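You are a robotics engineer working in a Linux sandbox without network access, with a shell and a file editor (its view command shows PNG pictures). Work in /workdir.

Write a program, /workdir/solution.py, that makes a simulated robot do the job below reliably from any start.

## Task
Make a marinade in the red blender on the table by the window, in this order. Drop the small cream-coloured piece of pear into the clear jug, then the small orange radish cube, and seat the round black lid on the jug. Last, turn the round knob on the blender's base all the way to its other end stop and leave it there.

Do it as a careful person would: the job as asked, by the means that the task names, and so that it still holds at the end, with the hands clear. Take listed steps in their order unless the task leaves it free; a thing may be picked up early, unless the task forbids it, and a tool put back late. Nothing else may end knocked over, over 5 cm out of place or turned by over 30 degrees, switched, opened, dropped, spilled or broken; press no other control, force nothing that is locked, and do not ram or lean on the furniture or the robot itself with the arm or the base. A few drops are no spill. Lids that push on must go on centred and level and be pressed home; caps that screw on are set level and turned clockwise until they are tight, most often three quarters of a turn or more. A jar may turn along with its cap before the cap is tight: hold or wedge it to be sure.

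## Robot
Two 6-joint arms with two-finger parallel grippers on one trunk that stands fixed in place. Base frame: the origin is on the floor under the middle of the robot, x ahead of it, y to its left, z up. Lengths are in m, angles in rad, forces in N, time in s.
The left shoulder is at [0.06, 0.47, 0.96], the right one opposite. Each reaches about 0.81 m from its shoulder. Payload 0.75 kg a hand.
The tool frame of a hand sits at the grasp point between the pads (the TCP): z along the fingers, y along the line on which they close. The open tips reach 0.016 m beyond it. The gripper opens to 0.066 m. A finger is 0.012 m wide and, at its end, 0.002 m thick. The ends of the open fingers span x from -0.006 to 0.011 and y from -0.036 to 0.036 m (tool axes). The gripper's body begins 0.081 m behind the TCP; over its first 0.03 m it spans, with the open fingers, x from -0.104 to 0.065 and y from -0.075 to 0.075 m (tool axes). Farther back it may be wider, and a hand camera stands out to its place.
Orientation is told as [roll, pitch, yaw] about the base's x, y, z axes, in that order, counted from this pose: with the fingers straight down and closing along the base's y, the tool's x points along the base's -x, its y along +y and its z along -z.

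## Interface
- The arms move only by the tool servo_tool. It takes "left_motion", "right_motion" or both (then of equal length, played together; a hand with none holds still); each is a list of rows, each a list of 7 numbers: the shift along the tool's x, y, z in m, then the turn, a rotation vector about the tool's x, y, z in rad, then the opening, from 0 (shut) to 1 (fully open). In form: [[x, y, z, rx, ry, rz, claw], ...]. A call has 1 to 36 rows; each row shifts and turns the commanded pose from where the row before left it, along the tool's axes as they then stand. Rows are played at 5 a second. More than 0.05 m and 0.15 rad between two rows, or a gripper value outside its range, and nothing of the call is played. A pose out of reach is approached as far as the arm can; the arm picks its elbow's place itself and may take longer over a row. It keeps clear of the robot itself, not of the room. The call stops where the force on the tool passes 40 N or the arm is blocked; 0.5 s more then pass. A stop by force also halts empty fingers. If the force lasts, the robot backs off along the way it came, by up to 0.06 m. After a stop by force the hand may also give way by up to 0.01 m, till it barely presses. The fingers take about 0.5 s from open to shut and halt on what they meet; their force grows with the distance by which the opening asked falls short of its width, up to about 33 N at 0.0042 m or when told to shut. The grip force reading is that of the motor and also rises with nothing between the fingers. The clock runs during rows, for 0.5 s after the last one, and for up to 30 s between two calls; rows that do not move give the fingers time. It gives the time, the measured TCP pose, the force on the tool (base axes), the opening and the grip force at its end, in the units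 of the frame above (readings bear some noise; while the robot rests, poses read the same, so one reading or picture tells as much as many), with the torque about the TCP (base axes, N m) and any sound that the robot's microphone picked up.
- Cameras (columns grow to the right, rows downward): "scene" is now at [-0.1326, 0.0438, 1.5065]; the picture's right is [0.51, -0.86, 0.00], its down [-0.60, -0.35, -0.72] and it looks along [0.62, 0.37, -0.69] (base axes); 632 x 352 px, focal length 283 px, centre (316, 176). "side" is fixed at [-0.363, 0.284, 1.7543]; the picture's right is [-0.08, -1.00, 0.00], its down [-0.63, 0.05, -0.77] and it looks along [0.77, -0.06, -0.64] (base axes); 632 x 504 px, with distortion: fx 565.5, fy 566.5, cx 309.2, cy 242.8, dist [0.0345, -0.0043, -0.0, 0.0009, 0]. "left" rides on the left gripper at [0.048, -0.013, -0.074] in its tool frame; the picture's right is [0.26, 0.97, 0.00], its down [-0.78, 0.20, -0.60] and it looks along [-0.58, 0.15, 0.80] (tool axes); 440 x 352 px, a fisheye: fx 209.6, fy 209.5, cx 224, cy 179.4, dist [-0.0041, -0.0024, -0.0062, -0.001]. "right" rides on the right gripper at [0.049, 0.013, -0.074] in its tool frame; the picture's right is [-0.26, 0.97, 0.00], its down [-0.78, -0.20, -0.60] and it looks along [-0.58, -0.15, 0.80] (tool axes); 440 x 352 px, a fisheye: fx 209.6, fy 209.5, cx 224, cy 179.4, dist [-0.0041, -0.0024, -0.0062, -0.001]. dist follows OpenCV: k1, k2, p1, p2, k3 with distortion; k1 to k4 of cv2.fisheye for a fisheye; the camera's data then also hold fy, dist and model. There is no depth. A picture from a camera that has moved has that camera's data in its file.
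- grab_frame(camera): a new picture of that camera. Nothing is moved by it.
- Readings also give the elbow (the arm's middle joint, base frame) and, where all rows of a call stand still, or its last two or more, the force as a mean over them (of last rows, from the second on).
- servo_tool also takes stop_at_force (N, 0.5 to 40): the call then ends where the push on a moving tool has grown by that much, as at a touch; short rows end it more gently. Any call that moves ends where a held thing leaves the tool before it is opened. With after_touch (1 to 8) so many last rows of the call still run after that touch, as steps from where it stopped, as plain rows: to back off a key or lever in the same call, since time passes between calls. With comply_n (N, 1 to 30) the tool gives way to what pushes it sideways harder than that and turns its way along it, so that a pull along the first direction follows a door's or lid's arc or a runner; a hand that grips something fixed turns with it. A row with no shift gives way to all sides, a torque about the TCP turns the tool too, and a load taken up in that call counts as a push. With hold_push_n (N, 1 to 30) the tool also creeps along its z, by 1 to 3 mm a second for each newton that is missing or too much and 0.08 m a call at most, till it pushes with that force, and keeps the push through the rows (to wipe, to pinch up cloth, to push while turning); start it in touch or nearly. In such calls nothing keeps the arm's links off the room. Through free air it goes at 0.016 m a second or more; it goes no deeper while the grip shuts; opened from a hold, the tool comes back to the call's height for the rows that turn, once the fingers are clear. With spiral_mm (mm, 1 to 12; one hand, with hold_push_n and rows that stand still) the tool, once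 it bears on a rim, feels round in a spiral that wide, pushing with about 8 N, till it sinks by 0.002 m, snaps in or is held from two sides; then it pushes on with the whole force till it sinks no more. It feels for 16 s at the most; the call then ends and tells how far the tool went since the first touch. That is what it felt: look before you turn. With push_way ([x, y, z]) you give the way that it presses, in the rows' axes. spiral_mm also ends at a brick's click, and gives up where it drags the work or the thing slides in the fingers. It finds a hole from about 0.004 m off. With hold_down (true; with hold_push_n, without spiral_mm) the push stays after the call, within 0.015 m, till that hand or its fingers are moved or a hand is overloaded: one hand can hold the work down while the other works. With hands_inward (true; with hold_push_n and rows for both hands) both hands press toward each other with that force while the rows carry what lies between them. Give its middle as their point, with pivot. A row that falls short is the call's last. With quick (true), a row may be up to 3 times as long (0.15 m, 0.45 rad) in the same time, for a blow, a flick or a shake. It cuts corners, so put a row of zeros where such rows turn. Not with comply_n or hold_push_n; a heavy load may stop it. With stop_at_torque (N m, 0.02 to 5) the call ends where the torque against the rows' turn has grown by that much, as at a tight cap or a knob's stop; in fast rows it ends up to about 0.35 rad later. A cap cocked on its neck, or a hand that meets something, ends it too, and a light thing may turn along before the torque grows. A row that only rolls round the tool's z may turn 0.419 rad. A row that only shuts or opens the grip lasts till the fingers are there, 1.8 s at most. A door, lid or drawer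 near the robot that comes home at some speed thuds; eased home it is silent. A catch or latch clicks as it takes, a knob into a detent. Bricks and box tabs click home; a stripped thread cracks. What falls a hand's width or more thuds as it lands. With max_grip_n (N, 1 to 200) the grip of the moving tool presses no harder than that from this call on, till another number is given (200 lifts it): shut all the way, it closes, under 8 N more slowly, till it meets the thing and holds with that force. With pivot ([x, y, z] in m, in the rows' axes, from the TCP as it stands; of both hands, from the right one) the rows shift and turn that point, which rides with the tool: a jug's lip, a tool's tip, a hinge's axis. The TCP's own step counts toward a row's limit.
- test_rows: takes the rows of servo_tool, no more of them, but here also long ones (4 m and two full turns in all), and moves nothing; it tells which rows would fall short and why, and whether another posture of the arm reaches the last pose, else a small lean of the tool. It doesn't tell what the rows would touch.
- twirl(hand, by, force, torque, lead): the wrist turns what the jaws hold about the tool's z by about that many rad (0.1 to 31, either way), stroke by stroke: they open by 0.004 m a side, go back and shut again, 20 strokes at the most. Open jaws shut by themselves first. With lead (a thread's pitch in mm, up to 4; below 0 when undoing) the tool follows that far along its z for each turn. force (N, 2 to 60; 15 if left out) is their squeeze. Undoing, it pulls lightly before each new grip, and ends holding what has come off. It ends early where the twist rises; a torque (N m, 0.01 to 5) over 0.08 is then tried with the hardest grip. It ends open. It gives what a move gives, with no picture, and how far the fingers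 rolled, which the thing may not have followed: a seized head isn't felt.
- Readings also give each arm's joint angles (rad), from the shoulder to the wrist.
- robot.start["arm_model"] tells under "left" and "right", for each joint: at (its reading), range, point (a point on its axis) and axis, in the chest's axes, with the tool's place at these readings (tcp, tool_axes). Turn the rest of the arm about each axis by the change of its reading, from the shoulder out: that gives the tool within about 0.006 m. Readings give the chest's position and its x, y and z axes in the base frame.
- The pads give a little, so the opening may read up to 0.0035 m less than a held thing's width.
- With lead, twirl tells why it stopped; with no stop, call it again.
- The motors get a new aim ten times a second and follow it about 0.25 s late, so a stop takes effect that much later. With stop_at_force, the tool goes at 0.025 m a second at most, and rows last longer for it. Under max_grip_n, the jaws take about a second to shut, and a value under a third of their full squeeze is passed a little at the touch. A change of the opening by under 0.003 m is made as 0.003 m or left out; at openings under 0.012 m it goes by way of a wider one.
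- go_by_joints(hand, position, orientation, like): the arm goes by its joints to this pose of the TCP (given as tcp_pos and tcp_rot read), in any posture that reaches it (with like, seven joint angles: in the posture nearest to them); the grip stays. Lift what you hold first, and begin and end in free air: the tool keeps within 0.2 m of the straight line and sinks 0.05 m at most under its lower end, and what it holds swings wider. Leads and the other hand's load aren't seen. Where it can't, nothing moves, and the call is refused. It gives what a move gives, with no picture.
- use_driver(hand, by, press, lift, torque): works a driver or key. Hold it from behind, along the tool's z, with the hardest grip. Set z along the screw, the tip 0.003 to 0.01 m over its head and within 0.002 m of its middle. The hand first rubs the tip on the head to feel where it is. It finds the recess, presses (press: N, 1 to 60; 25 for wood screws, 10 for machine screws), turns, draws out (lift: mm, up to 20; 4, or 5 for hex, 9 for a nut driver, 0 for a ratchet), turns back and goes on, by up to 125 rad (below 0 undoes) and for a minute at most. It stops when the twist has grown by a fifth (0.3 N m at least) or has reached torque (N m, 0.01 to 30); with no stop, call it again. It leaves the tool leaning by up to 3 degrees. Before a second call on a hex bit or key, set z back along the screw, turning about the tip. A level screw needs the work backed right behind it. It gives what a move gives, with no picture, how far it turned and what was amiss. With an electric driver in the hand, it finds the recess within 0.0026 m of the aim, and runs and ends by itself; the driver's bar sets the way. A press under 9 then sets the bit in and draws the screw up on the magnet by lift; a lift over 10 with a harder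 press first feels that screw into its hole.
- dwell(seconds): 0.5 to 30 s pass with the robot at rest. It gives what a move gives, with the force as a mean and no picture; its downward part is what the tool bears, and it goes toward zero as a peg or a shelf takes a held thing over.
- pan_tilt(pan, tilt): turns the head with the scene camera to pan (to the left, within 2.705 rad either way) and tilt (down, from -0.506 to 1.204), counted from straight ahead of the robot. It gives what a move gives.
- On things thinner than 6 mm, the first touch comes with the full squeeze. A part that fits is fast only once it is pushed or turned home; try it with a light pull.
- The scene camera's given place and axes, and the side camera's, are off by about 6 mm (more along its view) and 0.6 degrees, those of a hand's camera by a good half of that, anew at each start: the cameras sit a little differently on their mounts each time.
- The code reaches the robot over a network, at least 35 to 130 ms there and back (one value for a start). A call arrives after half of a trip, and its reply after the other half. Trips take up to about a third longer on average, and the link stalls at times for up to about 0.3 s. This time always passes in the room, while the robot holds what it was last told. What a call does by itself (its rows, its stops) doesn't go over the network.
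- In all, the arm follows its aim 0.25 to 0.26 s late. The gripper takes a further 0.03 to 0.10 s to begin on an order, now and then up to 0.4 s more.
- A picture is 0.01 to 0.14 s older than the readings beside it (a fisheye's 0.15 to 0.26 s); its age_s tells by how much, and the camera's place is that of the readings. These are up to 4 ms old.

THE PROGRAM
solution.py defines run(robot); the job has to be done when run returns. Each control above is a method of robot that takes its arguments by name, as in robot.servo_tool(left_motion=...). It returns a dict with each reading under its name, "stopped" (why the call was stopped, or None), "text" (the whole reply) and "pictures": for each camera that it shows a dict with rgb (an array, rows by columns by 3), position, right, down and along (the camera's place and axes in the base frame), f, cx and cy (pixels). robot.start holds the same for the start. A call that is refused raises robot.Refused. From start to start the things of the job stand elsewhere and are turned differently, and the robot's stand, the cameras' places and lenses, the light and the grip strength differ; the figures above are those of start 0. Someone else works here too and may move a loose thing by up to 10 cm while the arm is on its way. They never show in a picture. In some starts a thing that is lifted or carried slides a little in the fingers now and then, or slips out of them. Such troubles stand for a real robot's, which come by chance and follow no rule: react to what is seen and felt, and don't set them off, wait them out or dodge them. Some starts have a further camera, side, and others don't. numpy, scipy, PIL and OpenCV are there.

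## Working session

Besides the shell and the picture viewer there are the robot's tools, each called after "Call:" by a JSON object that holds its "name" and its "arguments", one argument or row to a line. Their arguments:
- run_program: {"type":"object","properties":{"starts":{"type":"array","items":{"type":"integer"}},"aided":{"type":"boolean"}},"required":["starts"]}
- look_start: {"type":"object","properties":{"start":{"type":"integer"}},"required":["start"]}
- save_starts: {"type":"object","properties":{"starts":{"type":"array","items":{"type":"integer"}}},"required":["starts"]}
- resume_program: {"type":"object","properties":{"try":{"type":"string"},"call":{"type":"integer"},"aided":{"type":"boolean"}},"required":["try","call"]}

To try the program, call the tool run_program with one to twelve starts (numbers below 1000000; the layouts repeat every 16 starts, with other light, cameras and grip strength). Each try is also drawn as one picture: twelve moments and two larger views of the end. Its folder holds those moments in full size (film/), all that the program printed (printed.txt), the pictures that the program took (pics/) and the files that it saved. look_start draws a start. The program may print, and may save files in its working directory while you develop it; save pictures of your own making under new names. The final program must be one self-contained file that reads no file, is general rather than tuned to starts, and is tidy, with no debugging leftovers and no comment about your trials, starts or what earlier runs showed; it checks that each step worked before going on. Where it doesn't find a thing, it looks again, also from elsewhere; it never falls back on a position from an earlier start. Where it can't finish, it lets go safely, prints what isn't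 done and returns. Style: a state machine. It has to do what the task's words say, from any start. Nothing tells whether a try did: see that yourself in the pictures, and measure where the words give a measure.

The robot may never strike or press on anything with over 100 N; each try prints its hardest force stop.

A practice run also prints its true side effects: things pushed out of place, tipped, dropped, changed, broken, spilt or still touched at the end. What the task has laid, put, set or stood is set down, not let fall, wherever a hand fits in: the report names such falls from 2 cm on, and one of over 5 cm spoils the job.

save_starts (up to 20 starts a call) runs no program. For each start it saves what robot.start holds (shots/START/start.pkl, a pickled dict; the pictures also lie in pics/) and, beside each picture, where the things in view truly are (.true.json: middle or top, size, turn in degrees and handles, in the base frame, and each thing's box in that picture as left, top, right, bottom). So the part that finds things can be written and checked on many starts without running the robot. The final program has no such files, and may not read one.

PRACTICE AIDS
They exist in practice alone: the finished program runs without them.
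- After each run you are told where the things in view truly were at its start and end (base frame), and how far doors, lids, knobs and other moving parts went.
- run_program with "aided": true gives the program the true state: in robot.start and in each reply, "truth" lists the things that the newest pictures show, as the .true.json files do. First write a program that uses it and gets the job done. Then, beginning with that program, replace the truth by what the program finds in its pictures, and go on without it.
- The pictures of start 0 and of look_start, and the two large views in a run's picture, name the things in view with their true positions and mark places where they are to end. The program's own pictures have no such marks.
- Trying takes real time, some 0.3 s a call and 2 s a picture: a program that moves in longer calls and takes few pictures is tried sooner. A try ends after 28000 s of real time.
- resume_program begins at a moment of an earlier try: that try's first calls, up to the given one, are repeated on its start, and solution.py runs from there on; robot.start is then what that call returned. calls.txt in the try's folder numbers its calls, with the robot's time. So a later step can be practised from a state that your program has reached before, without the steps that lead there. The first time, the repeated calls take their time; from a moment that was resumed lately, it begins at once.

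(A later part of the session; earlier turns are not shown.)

View /workdir/pics/m.jpg

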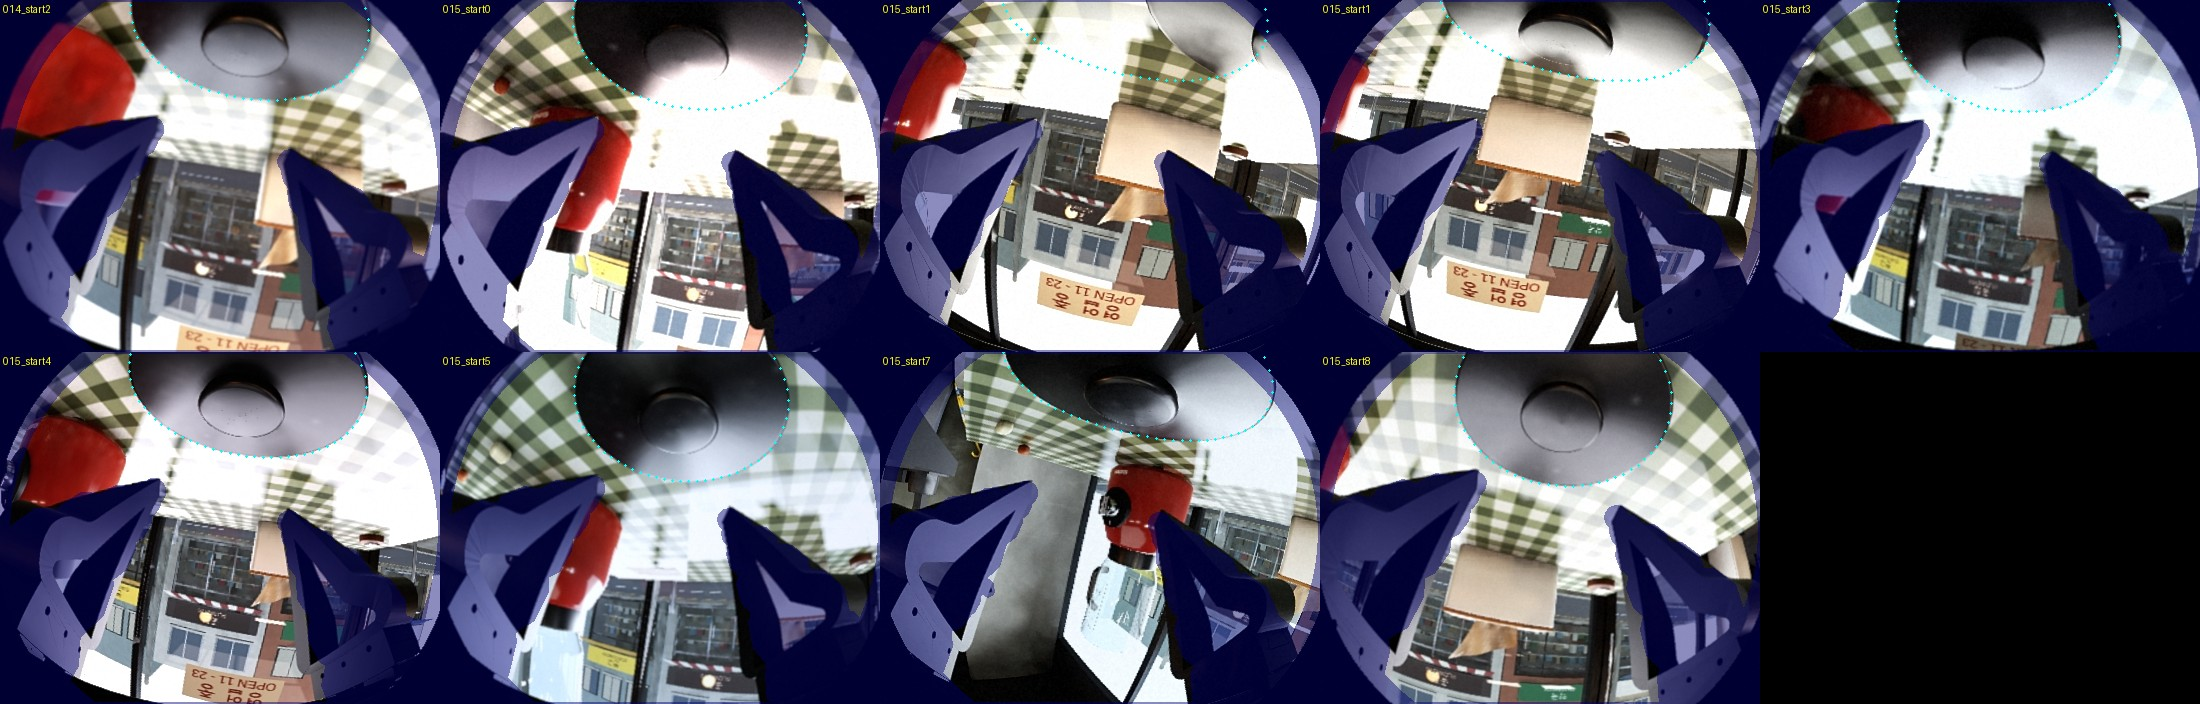

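```bash
cd /workdir && ls && wc -l src/*.py && cat src/a_base.py src/b_cloth.py
```

```text
an1.py
an2.py
an3.py
build.py
cam.py
cloth.py
cloth0.py
data.pkl
dev.py
exp
fake.py
lidviews.pkl
mkdata.py
mont.py
pics
runs
shots
show.py
show_truth.py
solution.py
src
src_draft1
start0
t_b.py
t_b2.py
t_b3.py
t_base.py
t_body.py
t_dbg.py
t_err.py
t_g.py
t_geo.py
t_geo2.py
t_h.py
t_i.py
t_j.py
t_k.py
t_l.py
t_lag.py
t_lay.py
t_m.py
t_n.py
t_o.py
t_p.py
t_p2.py
t_p3.py
t_p4.py
t_p5.py
t_prof.py
t_reg.py
t_reg2.py
t_reg3.py
  169 src/a_base.py
  214 src/b_cloth.py
  236 src/c_things.py
  126 src/d_kin.py
  178 src/e_arm.py
  118 src/f_room.py
   72 src/g_poses.py
  400 src/h_job.py
 1513 total
"""Make a marinade: pear, then radish into the blender's jug, lid on, knob to its far stop.

The checks of the tablecloth are the common ruler. Every picture is registered to them, which
tells where the camera truly is, and through the hand cameras also where the hands truly are.
The job itself is the state machine in class Job at the end of the file.
"""
import contextlib
import copy
import itertools
from collections import namedtuple

import cv2
import numpy as np
from scipy.optimize import least_squares
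from scipy.sparse.csgraph import dijkstra
from scipy.spatial.transform import Rotation

# ---------------------------------------------------------------------------------------------
# What the things are like (m, rad). Profiles are (radius, height above the thing's foot).
# ---------------------------------------------------------------------------------------------
TABLE_Z = 0.75
CHECK = 0.04697
BASE_PROFILE = np.array([(0.08, 0.002), (0.0815, 0.006), (0.0845, 0.012), (0.0845, 0.025), (0.0835, 0.04), (0.082, 0.06),
                         (0.0804, 0.08), (0.0789, 0.1), (0.0745, 0.115), (0.0675, 0.13), (0.058, 0.142)])
JUG_PROFILE = np.array([(0.051, 0.18), (0.062, 0.215), (0.068, 0.355)])
LID_PROFILE = np.array([(0.062, 0.0), (0.072, 0.012), (0.072, 0.024), (0.025, 0.039)])
PIECE_SIZE = {"pear": np.array([0.03, 0.022, 0.018]), "radish": np.array([0.022, 0.022, 0.02])}
UP = np.array([0.0, 0.0, 1.0])

Match = namedtuple("Match", "score centre yaw")
Plan = namedtuple("Plan", "cost arm path poses tag")


# ---------------------------------------------------------------------------------------------
# Small geometry
# ---------------------------------------------------------------------------------------------
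def turn(vector):
    return Rotation.from_rotvec(vector).as_matrix()


def turn_of(matrix):
    return Rotation.from_matrix(matrix).as_rotvec()


def wrap(angle):
    return (angle + np.pi) % (2 * np.pi) - np.pi


def norm(v):
    return np.linalg.norm(v, axis=-1)


def unit(v):
    return v / (norm(v)[..., None] + 1e-12)


def heading(angle):
    return np.stack([np.cos(angle), np.sin(angle), np.zeros_like(angle)], -1)


def bearing(v):
    return np.arctan2(v[..., 1], v[..., 0])


def at_height(point, z):
    return np.array([point[0], point[1], z])


def apart(a, b):
    return float(np.hypot(a[0] - b[0], a[1] - b[1]))


def circle(axis, count):
    """Points on the unit circle round an axis, counter-clockwise as seen from its tip."""
    first = unit(np.cross(axis, UP if abs(axis[2]) < 0.9 else (0.0, -1.0, 0.0)))
    angles = np.arange(count)[:, None] * 2 * np.pi / count
    return np.cos(angles) * first + np.sin(angles) * np.cross(axis, first)


def rings(profile, count=72):
    """Points on a solid of revolution that stands on the origin."""
    around = heading(np.arange(count) * 2 * np.pi / count)
    return np.concatenate([radius * around + height * UP for radius, height in profile])


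# ---------------------------------------------------------------------------------------------
# Pictures
# ---------------------------------------------------------------------------------------------
class View:
    """A picture with the place and lens of its camera."""

    def __init__(self, picture):
        self.rgb = np.asarray(picture["rgb"]).astype(np.float32)
        self.pos = np.array(picture["position"], float)
        axes = np.array([picture["right"], picture["down"], picture["along"]], float).T
        self.rot = Rotation.from_matrix(axes).as_matrix()
        self.focal = np.array([picture["f"], picture.get("fy", picture["f"])], float)
        self.centre = np.array([picture["cx"], picture["cy"]], float) - 0.5
        self.fisheye = picture.get("model") == "fisheye"
        self.dist = np.array(picture.get("dist", np.zeros(4)), float)
        self.open = np.zeros(self.rgb.shape[:2], np.float32)
        self.open[2:-2, 2:-2] = 1
        if self.fisheye:
            rows, columns = np.indices(self.open.shape)
            self.open *= np.hypot(columns - self.centre[0], rows - self.centre[1]) < 1.02 * self.focal[0]
        self.registered = False

    def placed(self, pos, rot):
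        other = copy.copy(self)
        other.pos, other.rot, other.open = pos, rot, self.open.copy()
        return other

    def _stretch(self, square):
        k = self.dist
        if self.fisheye:
            return 1 + square * (k[0] + square * (k[1] + square * (k[2] + square * k[3])))
        return 1 + square * (k[0] + square * k[1])

    def project(self, points):
        local = (np.asarray(points, float) - self.pos) @ self.rot
        side = norm(local[..., :2]) + 1e-12
        angle = np.minimum(np.arctan2(side, local[..., 2]), 1.5 if self.fisheye else 1.1)
        radius = angle if self.fisheye else np.tan(angle)
        return local[..., :2] * (radius * self._stretch(radius ** 2) / side)[..., None] * self.focal + self.centre

    def rays(self, pixels):
        flat = (np.asarray(pixels, float) - self.centre) / self.focal
        seen = norm(flat) + 1e-12
        radius = seen
        for _ in range(10):
            radius = seen / self._stretch(np.minimum(radius, 1.5) ** 2)
        angle = radius if self.fisheye else np.arctan(radius)
        local = np.concatenate([flat * (np.sin(angle) / seen)[..., None], np.cos(angle)[..., None]], -1)
        return local @ self.rot.T

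    def on_level(self, pixels, z):
        rays = self.rays(pixels)
        return self.pos + rays * ((z - self.pos[2]) / np.minimum(rays[..., 2], -1e-3))[..., None]

    def pixel_size(self, points):
        return norm(np.asarray(points) - self.pos) / self.focal[0]

    def shows(self, points):
        return sample(self.open, self.project(points).reshape(1, -1, 2))[0] > 0.99

    def hide(self, points, grow=0):
        """Leaves what lies within the outline of these points out of all measurements."""
        hull = cv2.convexHull(np.round(self.project(points)).astype(np.int32))
        cv2.fillConvexPoly(self.open, hull, 0)
        if grow:
            cv2.polylines(self.open, [hull], True, 0, 2 * grow)

    def hide_balls(self, centres, radii):
        """Leaves what these balls cover out of all measurements."""
        for centre, radius in zip(centres, radii):
            ahead = unit(centre - self.pos)
            if ahead @ self.rot[:, 2] > 0.3 and norm(centre - self.pos) > 1.5 * radius:
                self.hide(centre + radius * circle(ahead, 12))


def sample(image, pixels):
    pixels = pixels.astype(np.float32)
    return cv2.remap(image, pixels[..., 0], pixels[..., 1], cv2.INTER_LINEAR)


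def smooth(image, sigma):
    return cv2.GaussianBlur(image.astype(np.float32), (0, 0), sigma)


class Cloth:
    """The grid of the tablecloth, to which pictures are registered."""

    REACH = 12

    def __init__(self, angle, origin, middle):
        self.angle = angle
        self.axes = turn(angle * UP)[:, :2]
        self.origin = at_height(origin, TABLE_Z)
        self.middle = at_height(middle, TABLE_Z)
        self.seen = np.zeros((0, 2))

    @classmethod
    def find(cls, view, middle):
        """The cloth around this place; the view's place over the floor plan fixes the frame."""
        angles = np.radians(np.arange(-45, 45, 5))
        counts = [cls(a, middle, middle).phases(view)[2].sum() for a in angles]
        angle = np.angle(np.sum(np.square(counts) * np.exp(4j * angles))) / 4
        fit = cls(angle, middle, middle).register(view, np.diag([0.02, 0.02, 0.06, 0.05, 0.05, 0.015]) ** 2)
        if fit is None:
            return None
        placed = fit[0]
        slip = turn_of(placed.rot @ view.rot.T)[2]
        origin = view.pos + turn(-slip * UP) @ (at_height(middle, TABLE_Z) - placed.pos)
        return cls(angle - slip, origin, middle)

    def grid(self, around, reach, steps):
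        """Points on the cloth, so many to a check, and their cloth coordinates in checks."""
        first = np.round((at_height(around, TABLE_Z) - self.origin) @ self.axes / CHECK)
        line = np.arange(-reach * steps, reach * steps + 1) / steps
        coords = first + np.stack(np.meshgrid(line, line, indexing="ij"), -1)
        return self.origin + coords * CHECK @ self.axes.T, coords

    def flattened(self, view, steps):
        """The cloth as seen from above: points, coordinates, brightness, where it shows, and a pixel's size."""
        red, green, blue = np.moveaxis(view.rgb, -1, 0)
        plain = cv2.erode(view.open * (green > 20) * (red < 1.35 * green + 10), np.ones((3, 3)))
        points, coords = self.grid(self.middle, self.REACH, steps)
        pixels = view.project(points)
        footprint = norm(points - view.pos) * view.pixel_size(points) / (view.pos[2] - TABLE_Z)
        known = (sample(plain, pixels) > 0.99) & (footprint < CHECK / 4)
        return points, coords, sample(smooth((red + blue) / 2, 0.8), pixels), known, footprint

    def phases(self, view):
        """How far the stripes lie off their place, wherever both sets of them show clearly."""
        def box(a):
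            return cv2.blur(a.astype(np.float32), (9, 9))

        points, coords, gray, known, footprint = self.flattened(view, 9)
        cover = box(known)
        detail = (gray - box(gray * known) / (cover + 1e-6)) * known
        waves = np.stack([box(detail * np.cos(2 * np.pi * c)) - 1j * box(detail * np.sin(2 * np.pi * c))
                          for c in np.moveaxis(coords, -1, 0)], -1)
        share = np.abs(waves) / (np.sqrt(np.abs(box(detail ** 2))) + 1.5)[..., None]
        clear = (cover > 0.97) & (share.min(-1) > 0.27) & (norm(share) > 0.52)
        return points[::3, ::3], np.angle(waves[::3, ::3]), clear[::3, ::3], footprint[::3, ::3]

    def extend(self, view):
        """Takes note of where a registered view shows the table's top."""
        points, phase, clear, _ = self.phases(view)
        top = cv2.erode((clear & (np.abs(phase).max(-1) < 0.6)).astype(np.uint8), np.ones((2, 2))) > 0
        self.seen = np.unique(np.vstack([self.seen, np.round((points[top] - self.origin) @ self.axes, 3)]), axis=0)

    def margin(self, points):
        """How far these points lie within the edges of the table, as far as it has been seen."""
        low, high = np.percentile(self.seen, [0.5, 99.5], axis=0)
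        coords = (points - self.origin) @ self.axes
        return np.minimum(coords - low, high - coords).min(-1)

    def slopes(self, view, points):
        """How the stripes seem to move at these points as the camera turns and shifts."""
        reach = points - view.pos
        shift = self.axes.T - (reach @ self.axes / reach[..., 2:])[..., None] * UP
        return np.concatenate([np.cross(reach[..., None, :], shift), shift], -1)

    def stripe_spacing(self, view):
        """Differences between neighbours, which give the turn with no doubt about whole checks."""
        points, phase, clear, footprint = self.phases(view)
        slope = self.slopes(view, points)
        parts = [((slope[a] - slope[b])[clear[a] & clear[b]].reshape(-1, 6),
                  wrap(phase[a] - phase[b])[clear[a] & clear[b]].ravel() * CHECK / (2 * np.pi),
                  np.hypot(0.0007, 0.4 * footprint[a][clear[a] & clear[b]]).repeat(2))
                 for a, b in ((np.s_[2:], np.s_[:-2]), (np.s_[:, 2:], np.s_[:, :-2]))]
        return [np.concatenate(part) for part in zip(*parts)] + [np.zeros(6)]

    def stripe_places(self, view):
        points, phase, clear, footprint = self.phases(view)
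        noise = np.hypot(0.0007, 0.4 * footprint[clear])
        common = np.angle((np.exp(1j * phase[clear]) / noise[:, None]).sum(0))
        offset = (wrap(phase[clear] - common) + common) * CHECK / (2 * np.pi)
        return (self.slopes(view, points[clear]).reshape(-1, 6), offset.ravel(), noise.repeat(2),
                np.append(np.zeros(3), self.axes @ common * CHECK / (2 * np.pi)))

    def stripe_edges(self, view):
        """Where the edge of a stripe lies within each half check."""
        half, strip = 10, 5
        points, _, gray, known, footprint = self.flattened(view, 2 * half)
        parts = []
        for axis in (0, 1):
            spots, level, shown, size = (np.swapaxes(a, 0, axis) for a in (points, gray, known, footprint))
            shape = (len(level) // half, half, len(level) // strip, strip)
            fall = -np.diff(level[:, :-1], axis=0).reshape(shape).mean(-1) * (-1) ** np.arange(shape[0])[:, None, None]
            steep = np.maximum(fall, 1e-3) ** 3
            offset = -np.einsum("ijk,j->ik", steep, np.arange(half) - half / 2 + 0.5) / steep.sum(1) * CHECK / (2 * half)
            drop = fall.sum(1)
            good = shown[:-1, :-1].reshape(shape).all((1, 3)) & (drop > 6) & (drop > 0.6 * np.abs(fall).sum(1))
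            good &= cv2.blur(good.astype(np.float32), (5, 3)) > 0.5
            middles = np.s_[half // 2::half, strip // 2::strip]
            parts.append((self.slopes(view, spots[middles][good])[:, axis], offset[good],
                          np.hypot(0.0005, 0.3 * size[middles][good]) * np.hypot(1, 15 / drop[good])))
        return [np.concatenate(part) for part in zip(*parts)] + [np.zeros(6)]

    def register(self, view, covariance):
        """The view as the cloth places it, and the covariance of its turn and shift; or None."""
        prior = np.linalg.inv(covariance)
        change, placed = np.zeros(6), view
        rough = [self.stripe_spacing] * 3 if covariance[:3, :3].trace() > 0.04 ** 2 else []
        for measure in rough + [self.stripe_places] * 2 + [self.stripe_edges] * 4:
            slope, offset, noise, step = measure(placed)
            if len(offset) < 40:
                if rough or measure == self.stripe_edges:
                    return None
                continue
            for _ in range(6):
                misfit = np.abs(offset - slope @ step) / noise
                weight = (1 + (misfit / max(1.5, 2.5 * np.median(misfit))) ** 2) ** -2 / noise ** 2 / 9
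                firmness = (slope.T * weight) @ slope + prior
                step = np.linalg.solve(firmness, (slope.T * weight) @ offset - prior @ change)
            placed = placed.placed(placed.pos + step[3:], turn(step[:3]) @ placed.rot)
            change = np.concatenate([turn_of(placed.rot @ view.rot.T), placed.pos - view.pos])
        if np.median(misfit) > 1.5 or change @ prior @ change > 25:
            return None
        placed.registered = True
        return placed, np.linalg.inv(firmness)


# ---------------------------------------------------------------------------------------------
# Fitting known shapes to edges
# ---------------------------------------------------------------------------------------------
def outline(view, points, count):
    """Evenly spread points on the silhouette of a convex solid, and its outward normals."""
    ahead = unit(points.mean(0) - view.pos)
    right = unit(np.cross(view.rot[:, 1], ahead))
    reach = points - view.pos
    flat = np.stack([reach @ right, reach @ np.cross(ahead, right)], -1) / np.maximum(reach @ ahead, 1e-3)[:, None]
    order = cv2.convexHull(flat.astype(np.float32), returnPoints=False)[:, 0]
    order = np.append(order, order[0])
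    length = np.concatenate([[0], np.cumsum(norm(np.diff(view.project(points[order]), axis=0)))])
    marks = np.linspace(0, length[-1], count, endpoint=False)
    chosen = np.stack([np.interp(marks, length, points[order, k]) for k in range(3)], -1)
    pixels = view.project(chosen)
    along = unit(np.roll(pixels, -1, 0) - np.roll(pixels, 1, 0))
    normals = np.stack([along[:, 1], -along[:, 0]], -1)
    return chosen, normals * np.sign(np.sum(normals * (pixels - pixels.mean(0))))


def edges(view, image, points, normals, reach):
    """Where along each normal, within reach (pixels), the image falls most steeply, and how.

    In an image of several channels, any change counts as a fall.
    """
    line = np.arange(-np.ceil(reach) - 1.5, np.ceil(reach) + 1.6, 0.5)
    pixels = view.project(points)[:, None] + line[:, None] * normals[:, None]
    values = sample(image, pixels)
    fall = values[:, :-4] - values[:, 4:]
    fall = norm(fall) if fall.ndim == 3 else fall
    line = line[2:-2]
    best = 1 + np.argmax((fall * np.exp(-0.3 * (line / reach) ** 2))[:, 1:-1], axis=1)
    before, peak, after = (fall[np.arange(len(best)), best + k] for k in (-1, 0, 1))
    offset = line[best] + 0.25 * np.clip((before - after) / np.minimum(before - 2 * peak + after, -1e-6), -2, 2)
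    seen = (sample(view.open, pixels).min(1) > 0.99) & (peak >= np.maximum(before, after))
    return offset, peak * seen, sample(view.open, pixels)[:, len(line) // 2 + 2] > 0.99


def fit_edges(contours, guess, spread, reaches, contrast):
    """Fits a shape's parameters to edges.

    contours(parameters) lists (view, image, points, normals, slopes), where slopes tells how the
    points move with the parameters. reaches (m) narrows the search from round to round.
    Gives the parameters, their covariance and the share of the visible outline that agrees.
    """
    value = np.array(guess, float)
    prior = np.diag(1 / np.square(spread))
    for reach in reaches:
        rows, offsets, weights, windows, visible = [], [], [], [], 0
        for view, image, points, normals, slopes in contours(value):
            if len(points) == 0:
                continue
            window = max(1.5, reach / np.median(view.pixel_size(points)))
            offset, strength, shown = edges(view, image, points, normals, window)
            moved = view.project(points[:, None] + 1e-5 * slopes) - view.project(points)[:, None]
            rows.append(np.einsum("nki,ni->nk", moved, normals) / 1e-5)
            offsets.append(offset)
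            weights.append(np.clip(2 * strength / contrast - 1, 0, 1))
            windows.append(np.full(len(points), max(0.6, window / 4)))
            visible += shown.sum()
        if visible < 8:
            return value, np.linalg.inv(prior), 0.0
        rows, offsets, weights, windows = map(np.concatenate, (rows, offsets, weights, windows))
        step = np.zeros(len(value))
        for slack in (4, 2, 1, 1, 1):
            misfit = (offsets - rows @ step) / windows
            weight = weights * (1 + (misfit / slack) ** 2) ** -2 / windows ** 2 / 2
            firmness = (rows.T * weight) @ rows + prior
            step = np.linalg.solve(firmness, (rows.T * weight) @ offsets - prior @ (value - guess))
        value += step
    return value, np.linalg.inv(firmness), float(np.sum(weights * (np.abs(misfit) < 2)) / visible)


def redness(view):
    red, green, blue = np.moveaxis(smooth(view.rgb, 0.6), -1, 0)
    return (red - np.maximum(green, blue)) / 100
```

```bash
cd /workdir && cat src/c_things.py
```

```text
# ---------------------------------------------------------------------------------------------
# The pieces of pear and radish
# ---------------------------------------------------------------------------------------------
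def piece_cue(view, kind):
    """An image in which the piece is brighter than the cloth, and the pixels that may be either."""
    red, green, blue = np.moveaxis(np.log(smooth(view.rgb, 0.6) + 20), -1, 0)
    if kind == "radish":
        return np.minimum(red - green, 2 * (green - blue)), view.open
    return red, view.open * cv2.erode(((red - green < 0.2) & (green > 3.9)).astype(np.float32), np.ones((3, 3)))


def piece_hints(view, cloth, cue):
    """Where on the table blobs of a piece's size break the cloth's pattern, the strongest first."""
    steps = 12
    pixels = view.project(cloth.grid(cloth.middle, cloth.REACH, steps)[0])
    known = sample(cue[1], pixels) > 0.99
    level = sample(cue[0], pixels) * known
    inner, outer = (smooth(level, sigma) / (smooth(known, sigma) + 1e-6) for sigma in (1.3, 4))
    blob = np.where(known & (smooth(known, 2.5) > 0.6), inner - outer, -9)
    neighbours = np.sort([np.roll(blob, (a * steps, b * steps), (0, 1))
                          for a, b in itertools.product((-1, 0, 1), repeat=2) if a or b], 0)
    count = (neighbours > -9).sum(0)
    score = (blob - np.take_along_axis(neighbours, (7 - count // 4)[None], 0)[0]) * (count > 0)
    peaks = (score == cv2.dilate(score, np.ones((9, 9)))) & (score > 0.02)
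    places = view.on_level(pixels[peaks][np.argsort(-score[peaks])], TABLE_Z + 0.012)
    return list(places[(cloth.margin(places) > -0.03) & (unit(places - view.pos)[:, 2] < -0.65)])


def match_piece(view, cloth, kind, cue, hint):
    """How well a piece shows next to the hint (about 1 at best), its middle and its yaw.

    A piece has a closed outline that the cloth doesn't explain, outshines the white checks,
    and hides the stripes.
    """
    steps, size = 32, PIECE_SIZE[kind]
    behind = view.on_level(view.project(hint), TABLE_Z)
    points, coords = cloth.grid(behind, 2, steps)
    pixels, away = view.project(points), norm(points - behind)
    level, known, shown = sample(cue[0], pixels), sample(cue[1], pixels) > 0.99, sample(view.open, pixels) > 0.99
    stripes = smooth(np.sign(np.round(np.cos(2 * np.pi * coords), 6)).sum(-1), 0.5 + view.pixel_size(hint) * steps / CHECK)
    slope, pattern = (np.array(np.gradient(smooth(image, 0.8))) for image in (level, stripes))
    shared, steepness = (slope * pattern).sum(0), (pattern ** 2).sum(0)
    around = known & (away > 0.022)
    borders, white = around & (steepness > steepness.max() / 4), around & (stripes > 1.6) & (away < 0.06)
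    if borders.sum() < 100 or white.sum() < 20:
        return Match(0.0, hint, 0.0)
    contrast = np.percentile(shared[borders] / steepness[borders], 75)
    slope *= shown * np.clip(1 - contrast * shared / ((slope ** 2).sum(0) + 1e-9), 0, 1)
    slope /= np.hypot(np.hypot(*slope), 0.02)
    closure = -np.gradient(slope[0], axis=0) - np.gradient(slope[1], axis=1)
    corners = np.array([(i * x, j * y, z) for i, j in itertools.product((-1, 1), repeat=2) for x, y, z in (
        (0.5, 0.3, 0), (0.33, 0.5, 0), (0.4, 0.2, 0.5), (0.25, 0.38, 0.5), (0.4, 0.35, -0.35))]) * size
    fits = []
    for yaw in np.radians(np.arange(0, 180 if kind == "pear" else 90, 10)):
        shadow = view.on_level(view.project(hint + corners @ turn(yaw * UP).T), TABLE_Z) - behind
        hull = cv2.convexHull(np.round(16 * (24 + shadow @ cloth.axes[:, ::-1] * steps / CHECK)).astype(np.int32))
        inside = cv2.fillConvexPoly(np.zeros((49, 49), np.uint8), hull, 255, cv2.LINE_AA, 4) / 255
        fit = cv2.filter2D(closure, -1, inside * 16 / cv2.arcLength(hull, True)) * (away < 0.015)
        fits.append((fit.max(), np.unravel_index(np.argmax(fit), fit.shape), yaw))
    score, peak, yaw = max(fits)
    core = norm((points - points[peak]) @ turn(yaw * UP) / (size - 0.005)) < 0.55
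    shine = np.median(level[core]) - np.percentile(level[white], 85) - (0.25 if kind == "radish" else 0)
    striped = (shared[core].sum() + 0.5 * contrast) / (max(contrast, 0.2) * (steepness[core].sum() + 1))
    score += 2 * min(shine, 0.05) - 0.4 * max(striped, 0)
    score *= shown[core].all() and known[core].mean() > 0.75
    return Match(score, view.on_level(pixels[peak], TABLE_Z + size[2] / 2), yaw)


def find_piece(view, cloth, kind, expected=None):
    """The best matches in a view, the best first."""
    cue = piece_cue(view, kind)
    hints = piece_hints(view, cloth, cue)[:10] + ([] if expected is None else [expected])
    return sorted((match_piece(view, cloth, kind, cue, hint) for hint in hints), key=lambda match: -match.score)


# ---------------------------------------------------------------------------------------------
# The blender
# ---------------------------------------------------------------------------------------------
class Blender:
    """Where the blender stands and which way its dial faces."""

    DISC_RADIUS, DISC_REACH, DIAL_HEIGHT, DIAL_RISE = 0.036, 0.081, 0.085, 0.06

    def __init__(self, foot, facing):
        self.foot, self.facing = at_height(foot, TABLE_Z), facing
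        self.mouth = self.foot + JUG_PROFILE[-1, 1] * UP
        self.outward = unit(heading(facing) + self.DIAL_RISE * UP)
        self.disc = self.foot + self.DISC_REACH * heading(facing) + self.DIAL_HEIGHT * UP

    @staticmethod
    def spot(view):
        """The foot under the largest red patch of the base's size, roughly; or None."""
        red, green, blue = np.moveaxis(smooth(view.rgb, 1.0), -1, 0)
        mask = cv2.morphologyEx((red > 1.6 * np.maximum(green, blue) + 8).astype(np.uint8), cv2.MORPH_CLOSE, np.ones((5, 5)))
        best, largest = None, 0.003
        for left, top, width, height, area in cv2.connectedComponentsWithStats(mask)[2][1:]:
            middle = view.on_level((left + width / 2, top + height / 2), TABLE_Z + 0.042)
            scale = view.pixel_size(middle)
            if 0.1 < width * scale < 0.3 and area * scale ** 2 > largest and norm(middle[:2]) < 1.3:
                best, largest = at_height(middle, TABLE_Z), area * scale ** 2
        return best

    @classmethod
    def fit(cls, views, foot, facing=None, reach=0.02):
        """The blender that the views show within reach of this foot, and how well they agree."""
        images = [redness(view) for view in views]
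        base = rings(BASE_PROFILE)

        def contours(value, with_disc):
            blender = cls(value[:2], value[2])
            for view, image in zip(views, images):
                points, normals = outline(view, blender.foot + base, 100)
                lateral = unit(np.cross(UP, blender.foot - view.pos))
                inward = -((points - blender.foot) @ lateral / 0.085)[:, None] * lateral
                slopes = np.stack(np.broadcast_arrays((1, 0, 0), (0, 1, 0), 0, inward), 1)
                yield view, image, points + value[3] * inward, normals, slopes
                if with_disc and unit(view.pos - blender.disc) @ blender.outward > 0.3:
                    points, normals = outline(view, blender.disc_points(), 48)
                    slopes = np.stack(np.broadcast_arrays((1, 0, 0), (0, 1, 0), np.cross(UP, points - blender.foot), 0), 1)
                    yield view, -image, points, normals, slopes

        reaches = [r for r in (0.04, 0.02, 0.01, 0.005) if r <= reach]
        value = fit_edges(lambda v: contours(v, False), (*foot[:2], 0, 0.001), (reach, reach, 1, 0.001), reaches, 0.12)[0]
        angles = np.radians(np.arange(0, 360, 3)) if facing is None else facing + np.radians([0, 3, -3, 6, -6, 9, -9])
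        value[2] = max(angles, key=lambda a: sum(cls(value[:2], a).disc_contrast(*pair) for pair in zip(views, images)))
        value, _, agree = fit_edges(lambda v: contours(v, True), value, (0.005, 0.005, 0.05, 0.001), (0.005, 0.003, 0.003), 0.12)
        return cls(value[:2], value[2]), agree

    def disc_points(self):
        rim = self.DISC_RADIUS * circle(self.outward, 48)
        sunk = (rim @ heading(self.facing + np.pi / 2)) ** 2 / (2 * self.DISC_REACH)
        return self.disc + np.concatenate([rim, rim - sunk[:, None] * self.outward])

    def disc_contrast(self, view, image):
        """How much redder it is round the dial's black disc than on it."""
        if unit(view.pos - self.disc) @ self.outward < 0.15:
            return 0.0
        rim = circle(self.outward, 24)
        points = self.disc + np.stack([0.03 * rim, 0.043 * rim - 0.008 * self.outward])
        inner, outer = sample(np.clip(image, 0, 0.3), view.project(points))
        return np.sum((outer - inner) * view.shows(points[0]) * view.shows(points[1]))

    def agreement(self, view):
        """How much of the base's outline the view shows where it should be, in per cent."""
        points, normals = outline(view, self.foot + rings(BASE_PROFILE), 100)
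        strength = edges(view, redness(view), points, normals, 0.008 / view.pixel_size(self.foot))[1]
        return np.sum(strength > 0.1)

    def dial_angle(self, view):
        """How far the bar on the dial is turned clockwise from upright, and how clearly it shows (1 at best)."""
        right = unit(np.cross(UP, self.outward))
        across, along = np.mgrid[-24:25, -24:25] * 0.0006
        points = self.disc + 0.022 * self.outward + across[..., None] * right + along[..., None] * np.cross(self.outward, right)
        pixels = view.project(points)
        slope = np.gradient(smooth(sample(np.sqrt(view.rgb.mean(-1) + 10), pixels), 1.0))
        slope = (slope[0] - 1j * slope[1]) * (sample(view.open, pixels) > 0.99) * (np.hypot(across, along) < 0.012)
        grain = np.sum(slope ** 2) / (np.sum(np.abs(slope) ** 2) + 1e-9)
        return (np.angle(grain) / 2 + 0.5) % np.pi - 0.5, np.abs(grain)

    def floor_warmth(self, view):
        """A map of how much redder than blue the floor of the jug looks; NaN where it is hidden."""
        across, along = np.mgrid[-10:11, -10:11] * 0.005
        pixels = view.project(self.foot + np.stack(np.broadcast_arrays(across, along, 0.187), -1))
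        warmth = sample(smooth(view.rgb[..., 0] - view.rgb[..., 2], 1.3), pixels)
        return np.where((sample(view.open, pixels) > 0.99) & (np.hypot(across, along) < 0.046), warmth, np.nan)

    def hide(self, view):
        for profile in (BASE_PROFILE + (0.002, 0), JUG_PROFILE):
            view.hide(self.foot + rings(profile, 24), 1)
        view.hide_balls([self.disc + 0.014 * self.outward], [0.024])


# ---------------------------------------------------------------------------------------------
# The lid
# ---------------------------------------------------------------------------------------------
def blackness(view):
    """High on black things, and low alike on the white, the green and the shaded parts of the cloth."""
    _, green, blue = np.moveaxis(np.log(smooth(view.rgb, 0.6) + 20), -1, 0)
    return -green - 2.5 * (green - blue)


def find_lid(view, cloth):
    """The foot of the lid on the table, and how well it shows (1 at best)."""
    steps, radius, height = 10, LID_PROFILE[1, 0], 0.018
    image = blackness(view)
    points = cloth.grid(cloth.middle, cloth.REACH, steps)[0]
    pixels = view.project(points + height * UP)
    level = sample(image, pixels)
    slope = np.array(np.gradient(smooth(level, 0.7) - 0.7 * smooth(level, 3)))
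    slope *= (sample(view.open, pixels) > 0.99) / np.hypot(np.hypot(*slope), 0.05)
    closure = -np.gradient(slope[0], axis=0) - np.gradient(slope[1], axis=1)
    size = radius * steps / CHECK
    disc = np.clip(size + 0.5 - np.hypot(*np.mgrid[-20:21, -20:21]), 0, 1) / (2 * np.pi * size)
    fit = cv2.filter2D(closure, -1, disc) * (cloth.margin(points) > 0)
    around = heading(np.arange(72) * np.pi / 36)

    def contours(value):
        rim = at_height(value, TABLE_Z + height) + value[2] * around
        normals = unit(view.project(rim + 0.001 * around) - view.project(rim))
        yield view, image, rim, normals, np.stack(np.broadcast_arrays((1, 0, 0), (0, 1, 0), around), 1)

    peaks = fit == cv2.dilate(fit, np.ones((7, 7)))
    fits = [fit_edges(contours, (*first[:2], radius), (0.01, 0.01, 0.001), (0.008, 0.004, 0.003), 0.12)
            for first in points[peaks][np.argsort(-fit[peaks])[:3]]]
    value, _, agree = max(fits, key=lambda result: result[2])
    return at_height(value, TABLE_Z), agree * np.sqrt(view.shows(at_height(value, TABLE_Z + height) + radius * around).mean())


def fit_raised_lid(views, foot):
    """The foot and the axis of the lid near the jug's mouth, and how well the views agree.

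    The dome mirrors the window, so the lid shows as a dark band at its near side, and as any
    change of colour at its far side.
    """
    images = [np.sqrt(smooth(view.rgb, 0.6) + 10) for view in views]

    def contours(value):
        axis = unit(UP + (value[3], value[4], 0))
        around = circle(axis, 90)
        for view, image in zip(views, images):
            dark = -image.mean(-1)
            facing = around @ unit(np.cross(axis, np.cross(view.pos - value[:3], axis)))
            for (radius, height), part, cue, way in ((LID_PROFILE[0], facing > 0.5, dark, 1), (LID_PROFILE[2], facing > 0.4, dark, -1),
                                                     (LID_PROFILE[2], facing < 0.1, image / np.sqrt(3), 1)):
                spokes = radius * around[part] + (height - 0.015) * axis
                points = value[:3] + spokes
                along = unit(view.project(points + 0.001 * np.cross(axis, around[part])) - view.project(points))
                normals = way * np.stack([-along[:, 1], along[:, 0]], -1)
                slopes = np.broadcast_arrays(*np.eye(3), np.cross((0, 1, 0), spokes), np.cross((-1, 0, 0), spokes))
                yield view, cue, points, normals, np.stack(slopes, 1)

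    value, _, agree = fit_edges(contours, (*(foot + 0.015 * UP), 0, 0), (0.01, 0.01, 0.01, 0.1, 0.1), (0.012, 0.008, 0.004, 0.003), 1.2)
    axis = unit(UP + (value[3], value[4], 0))
    return value[:3] - 0.015 * axis, axis, agree
```

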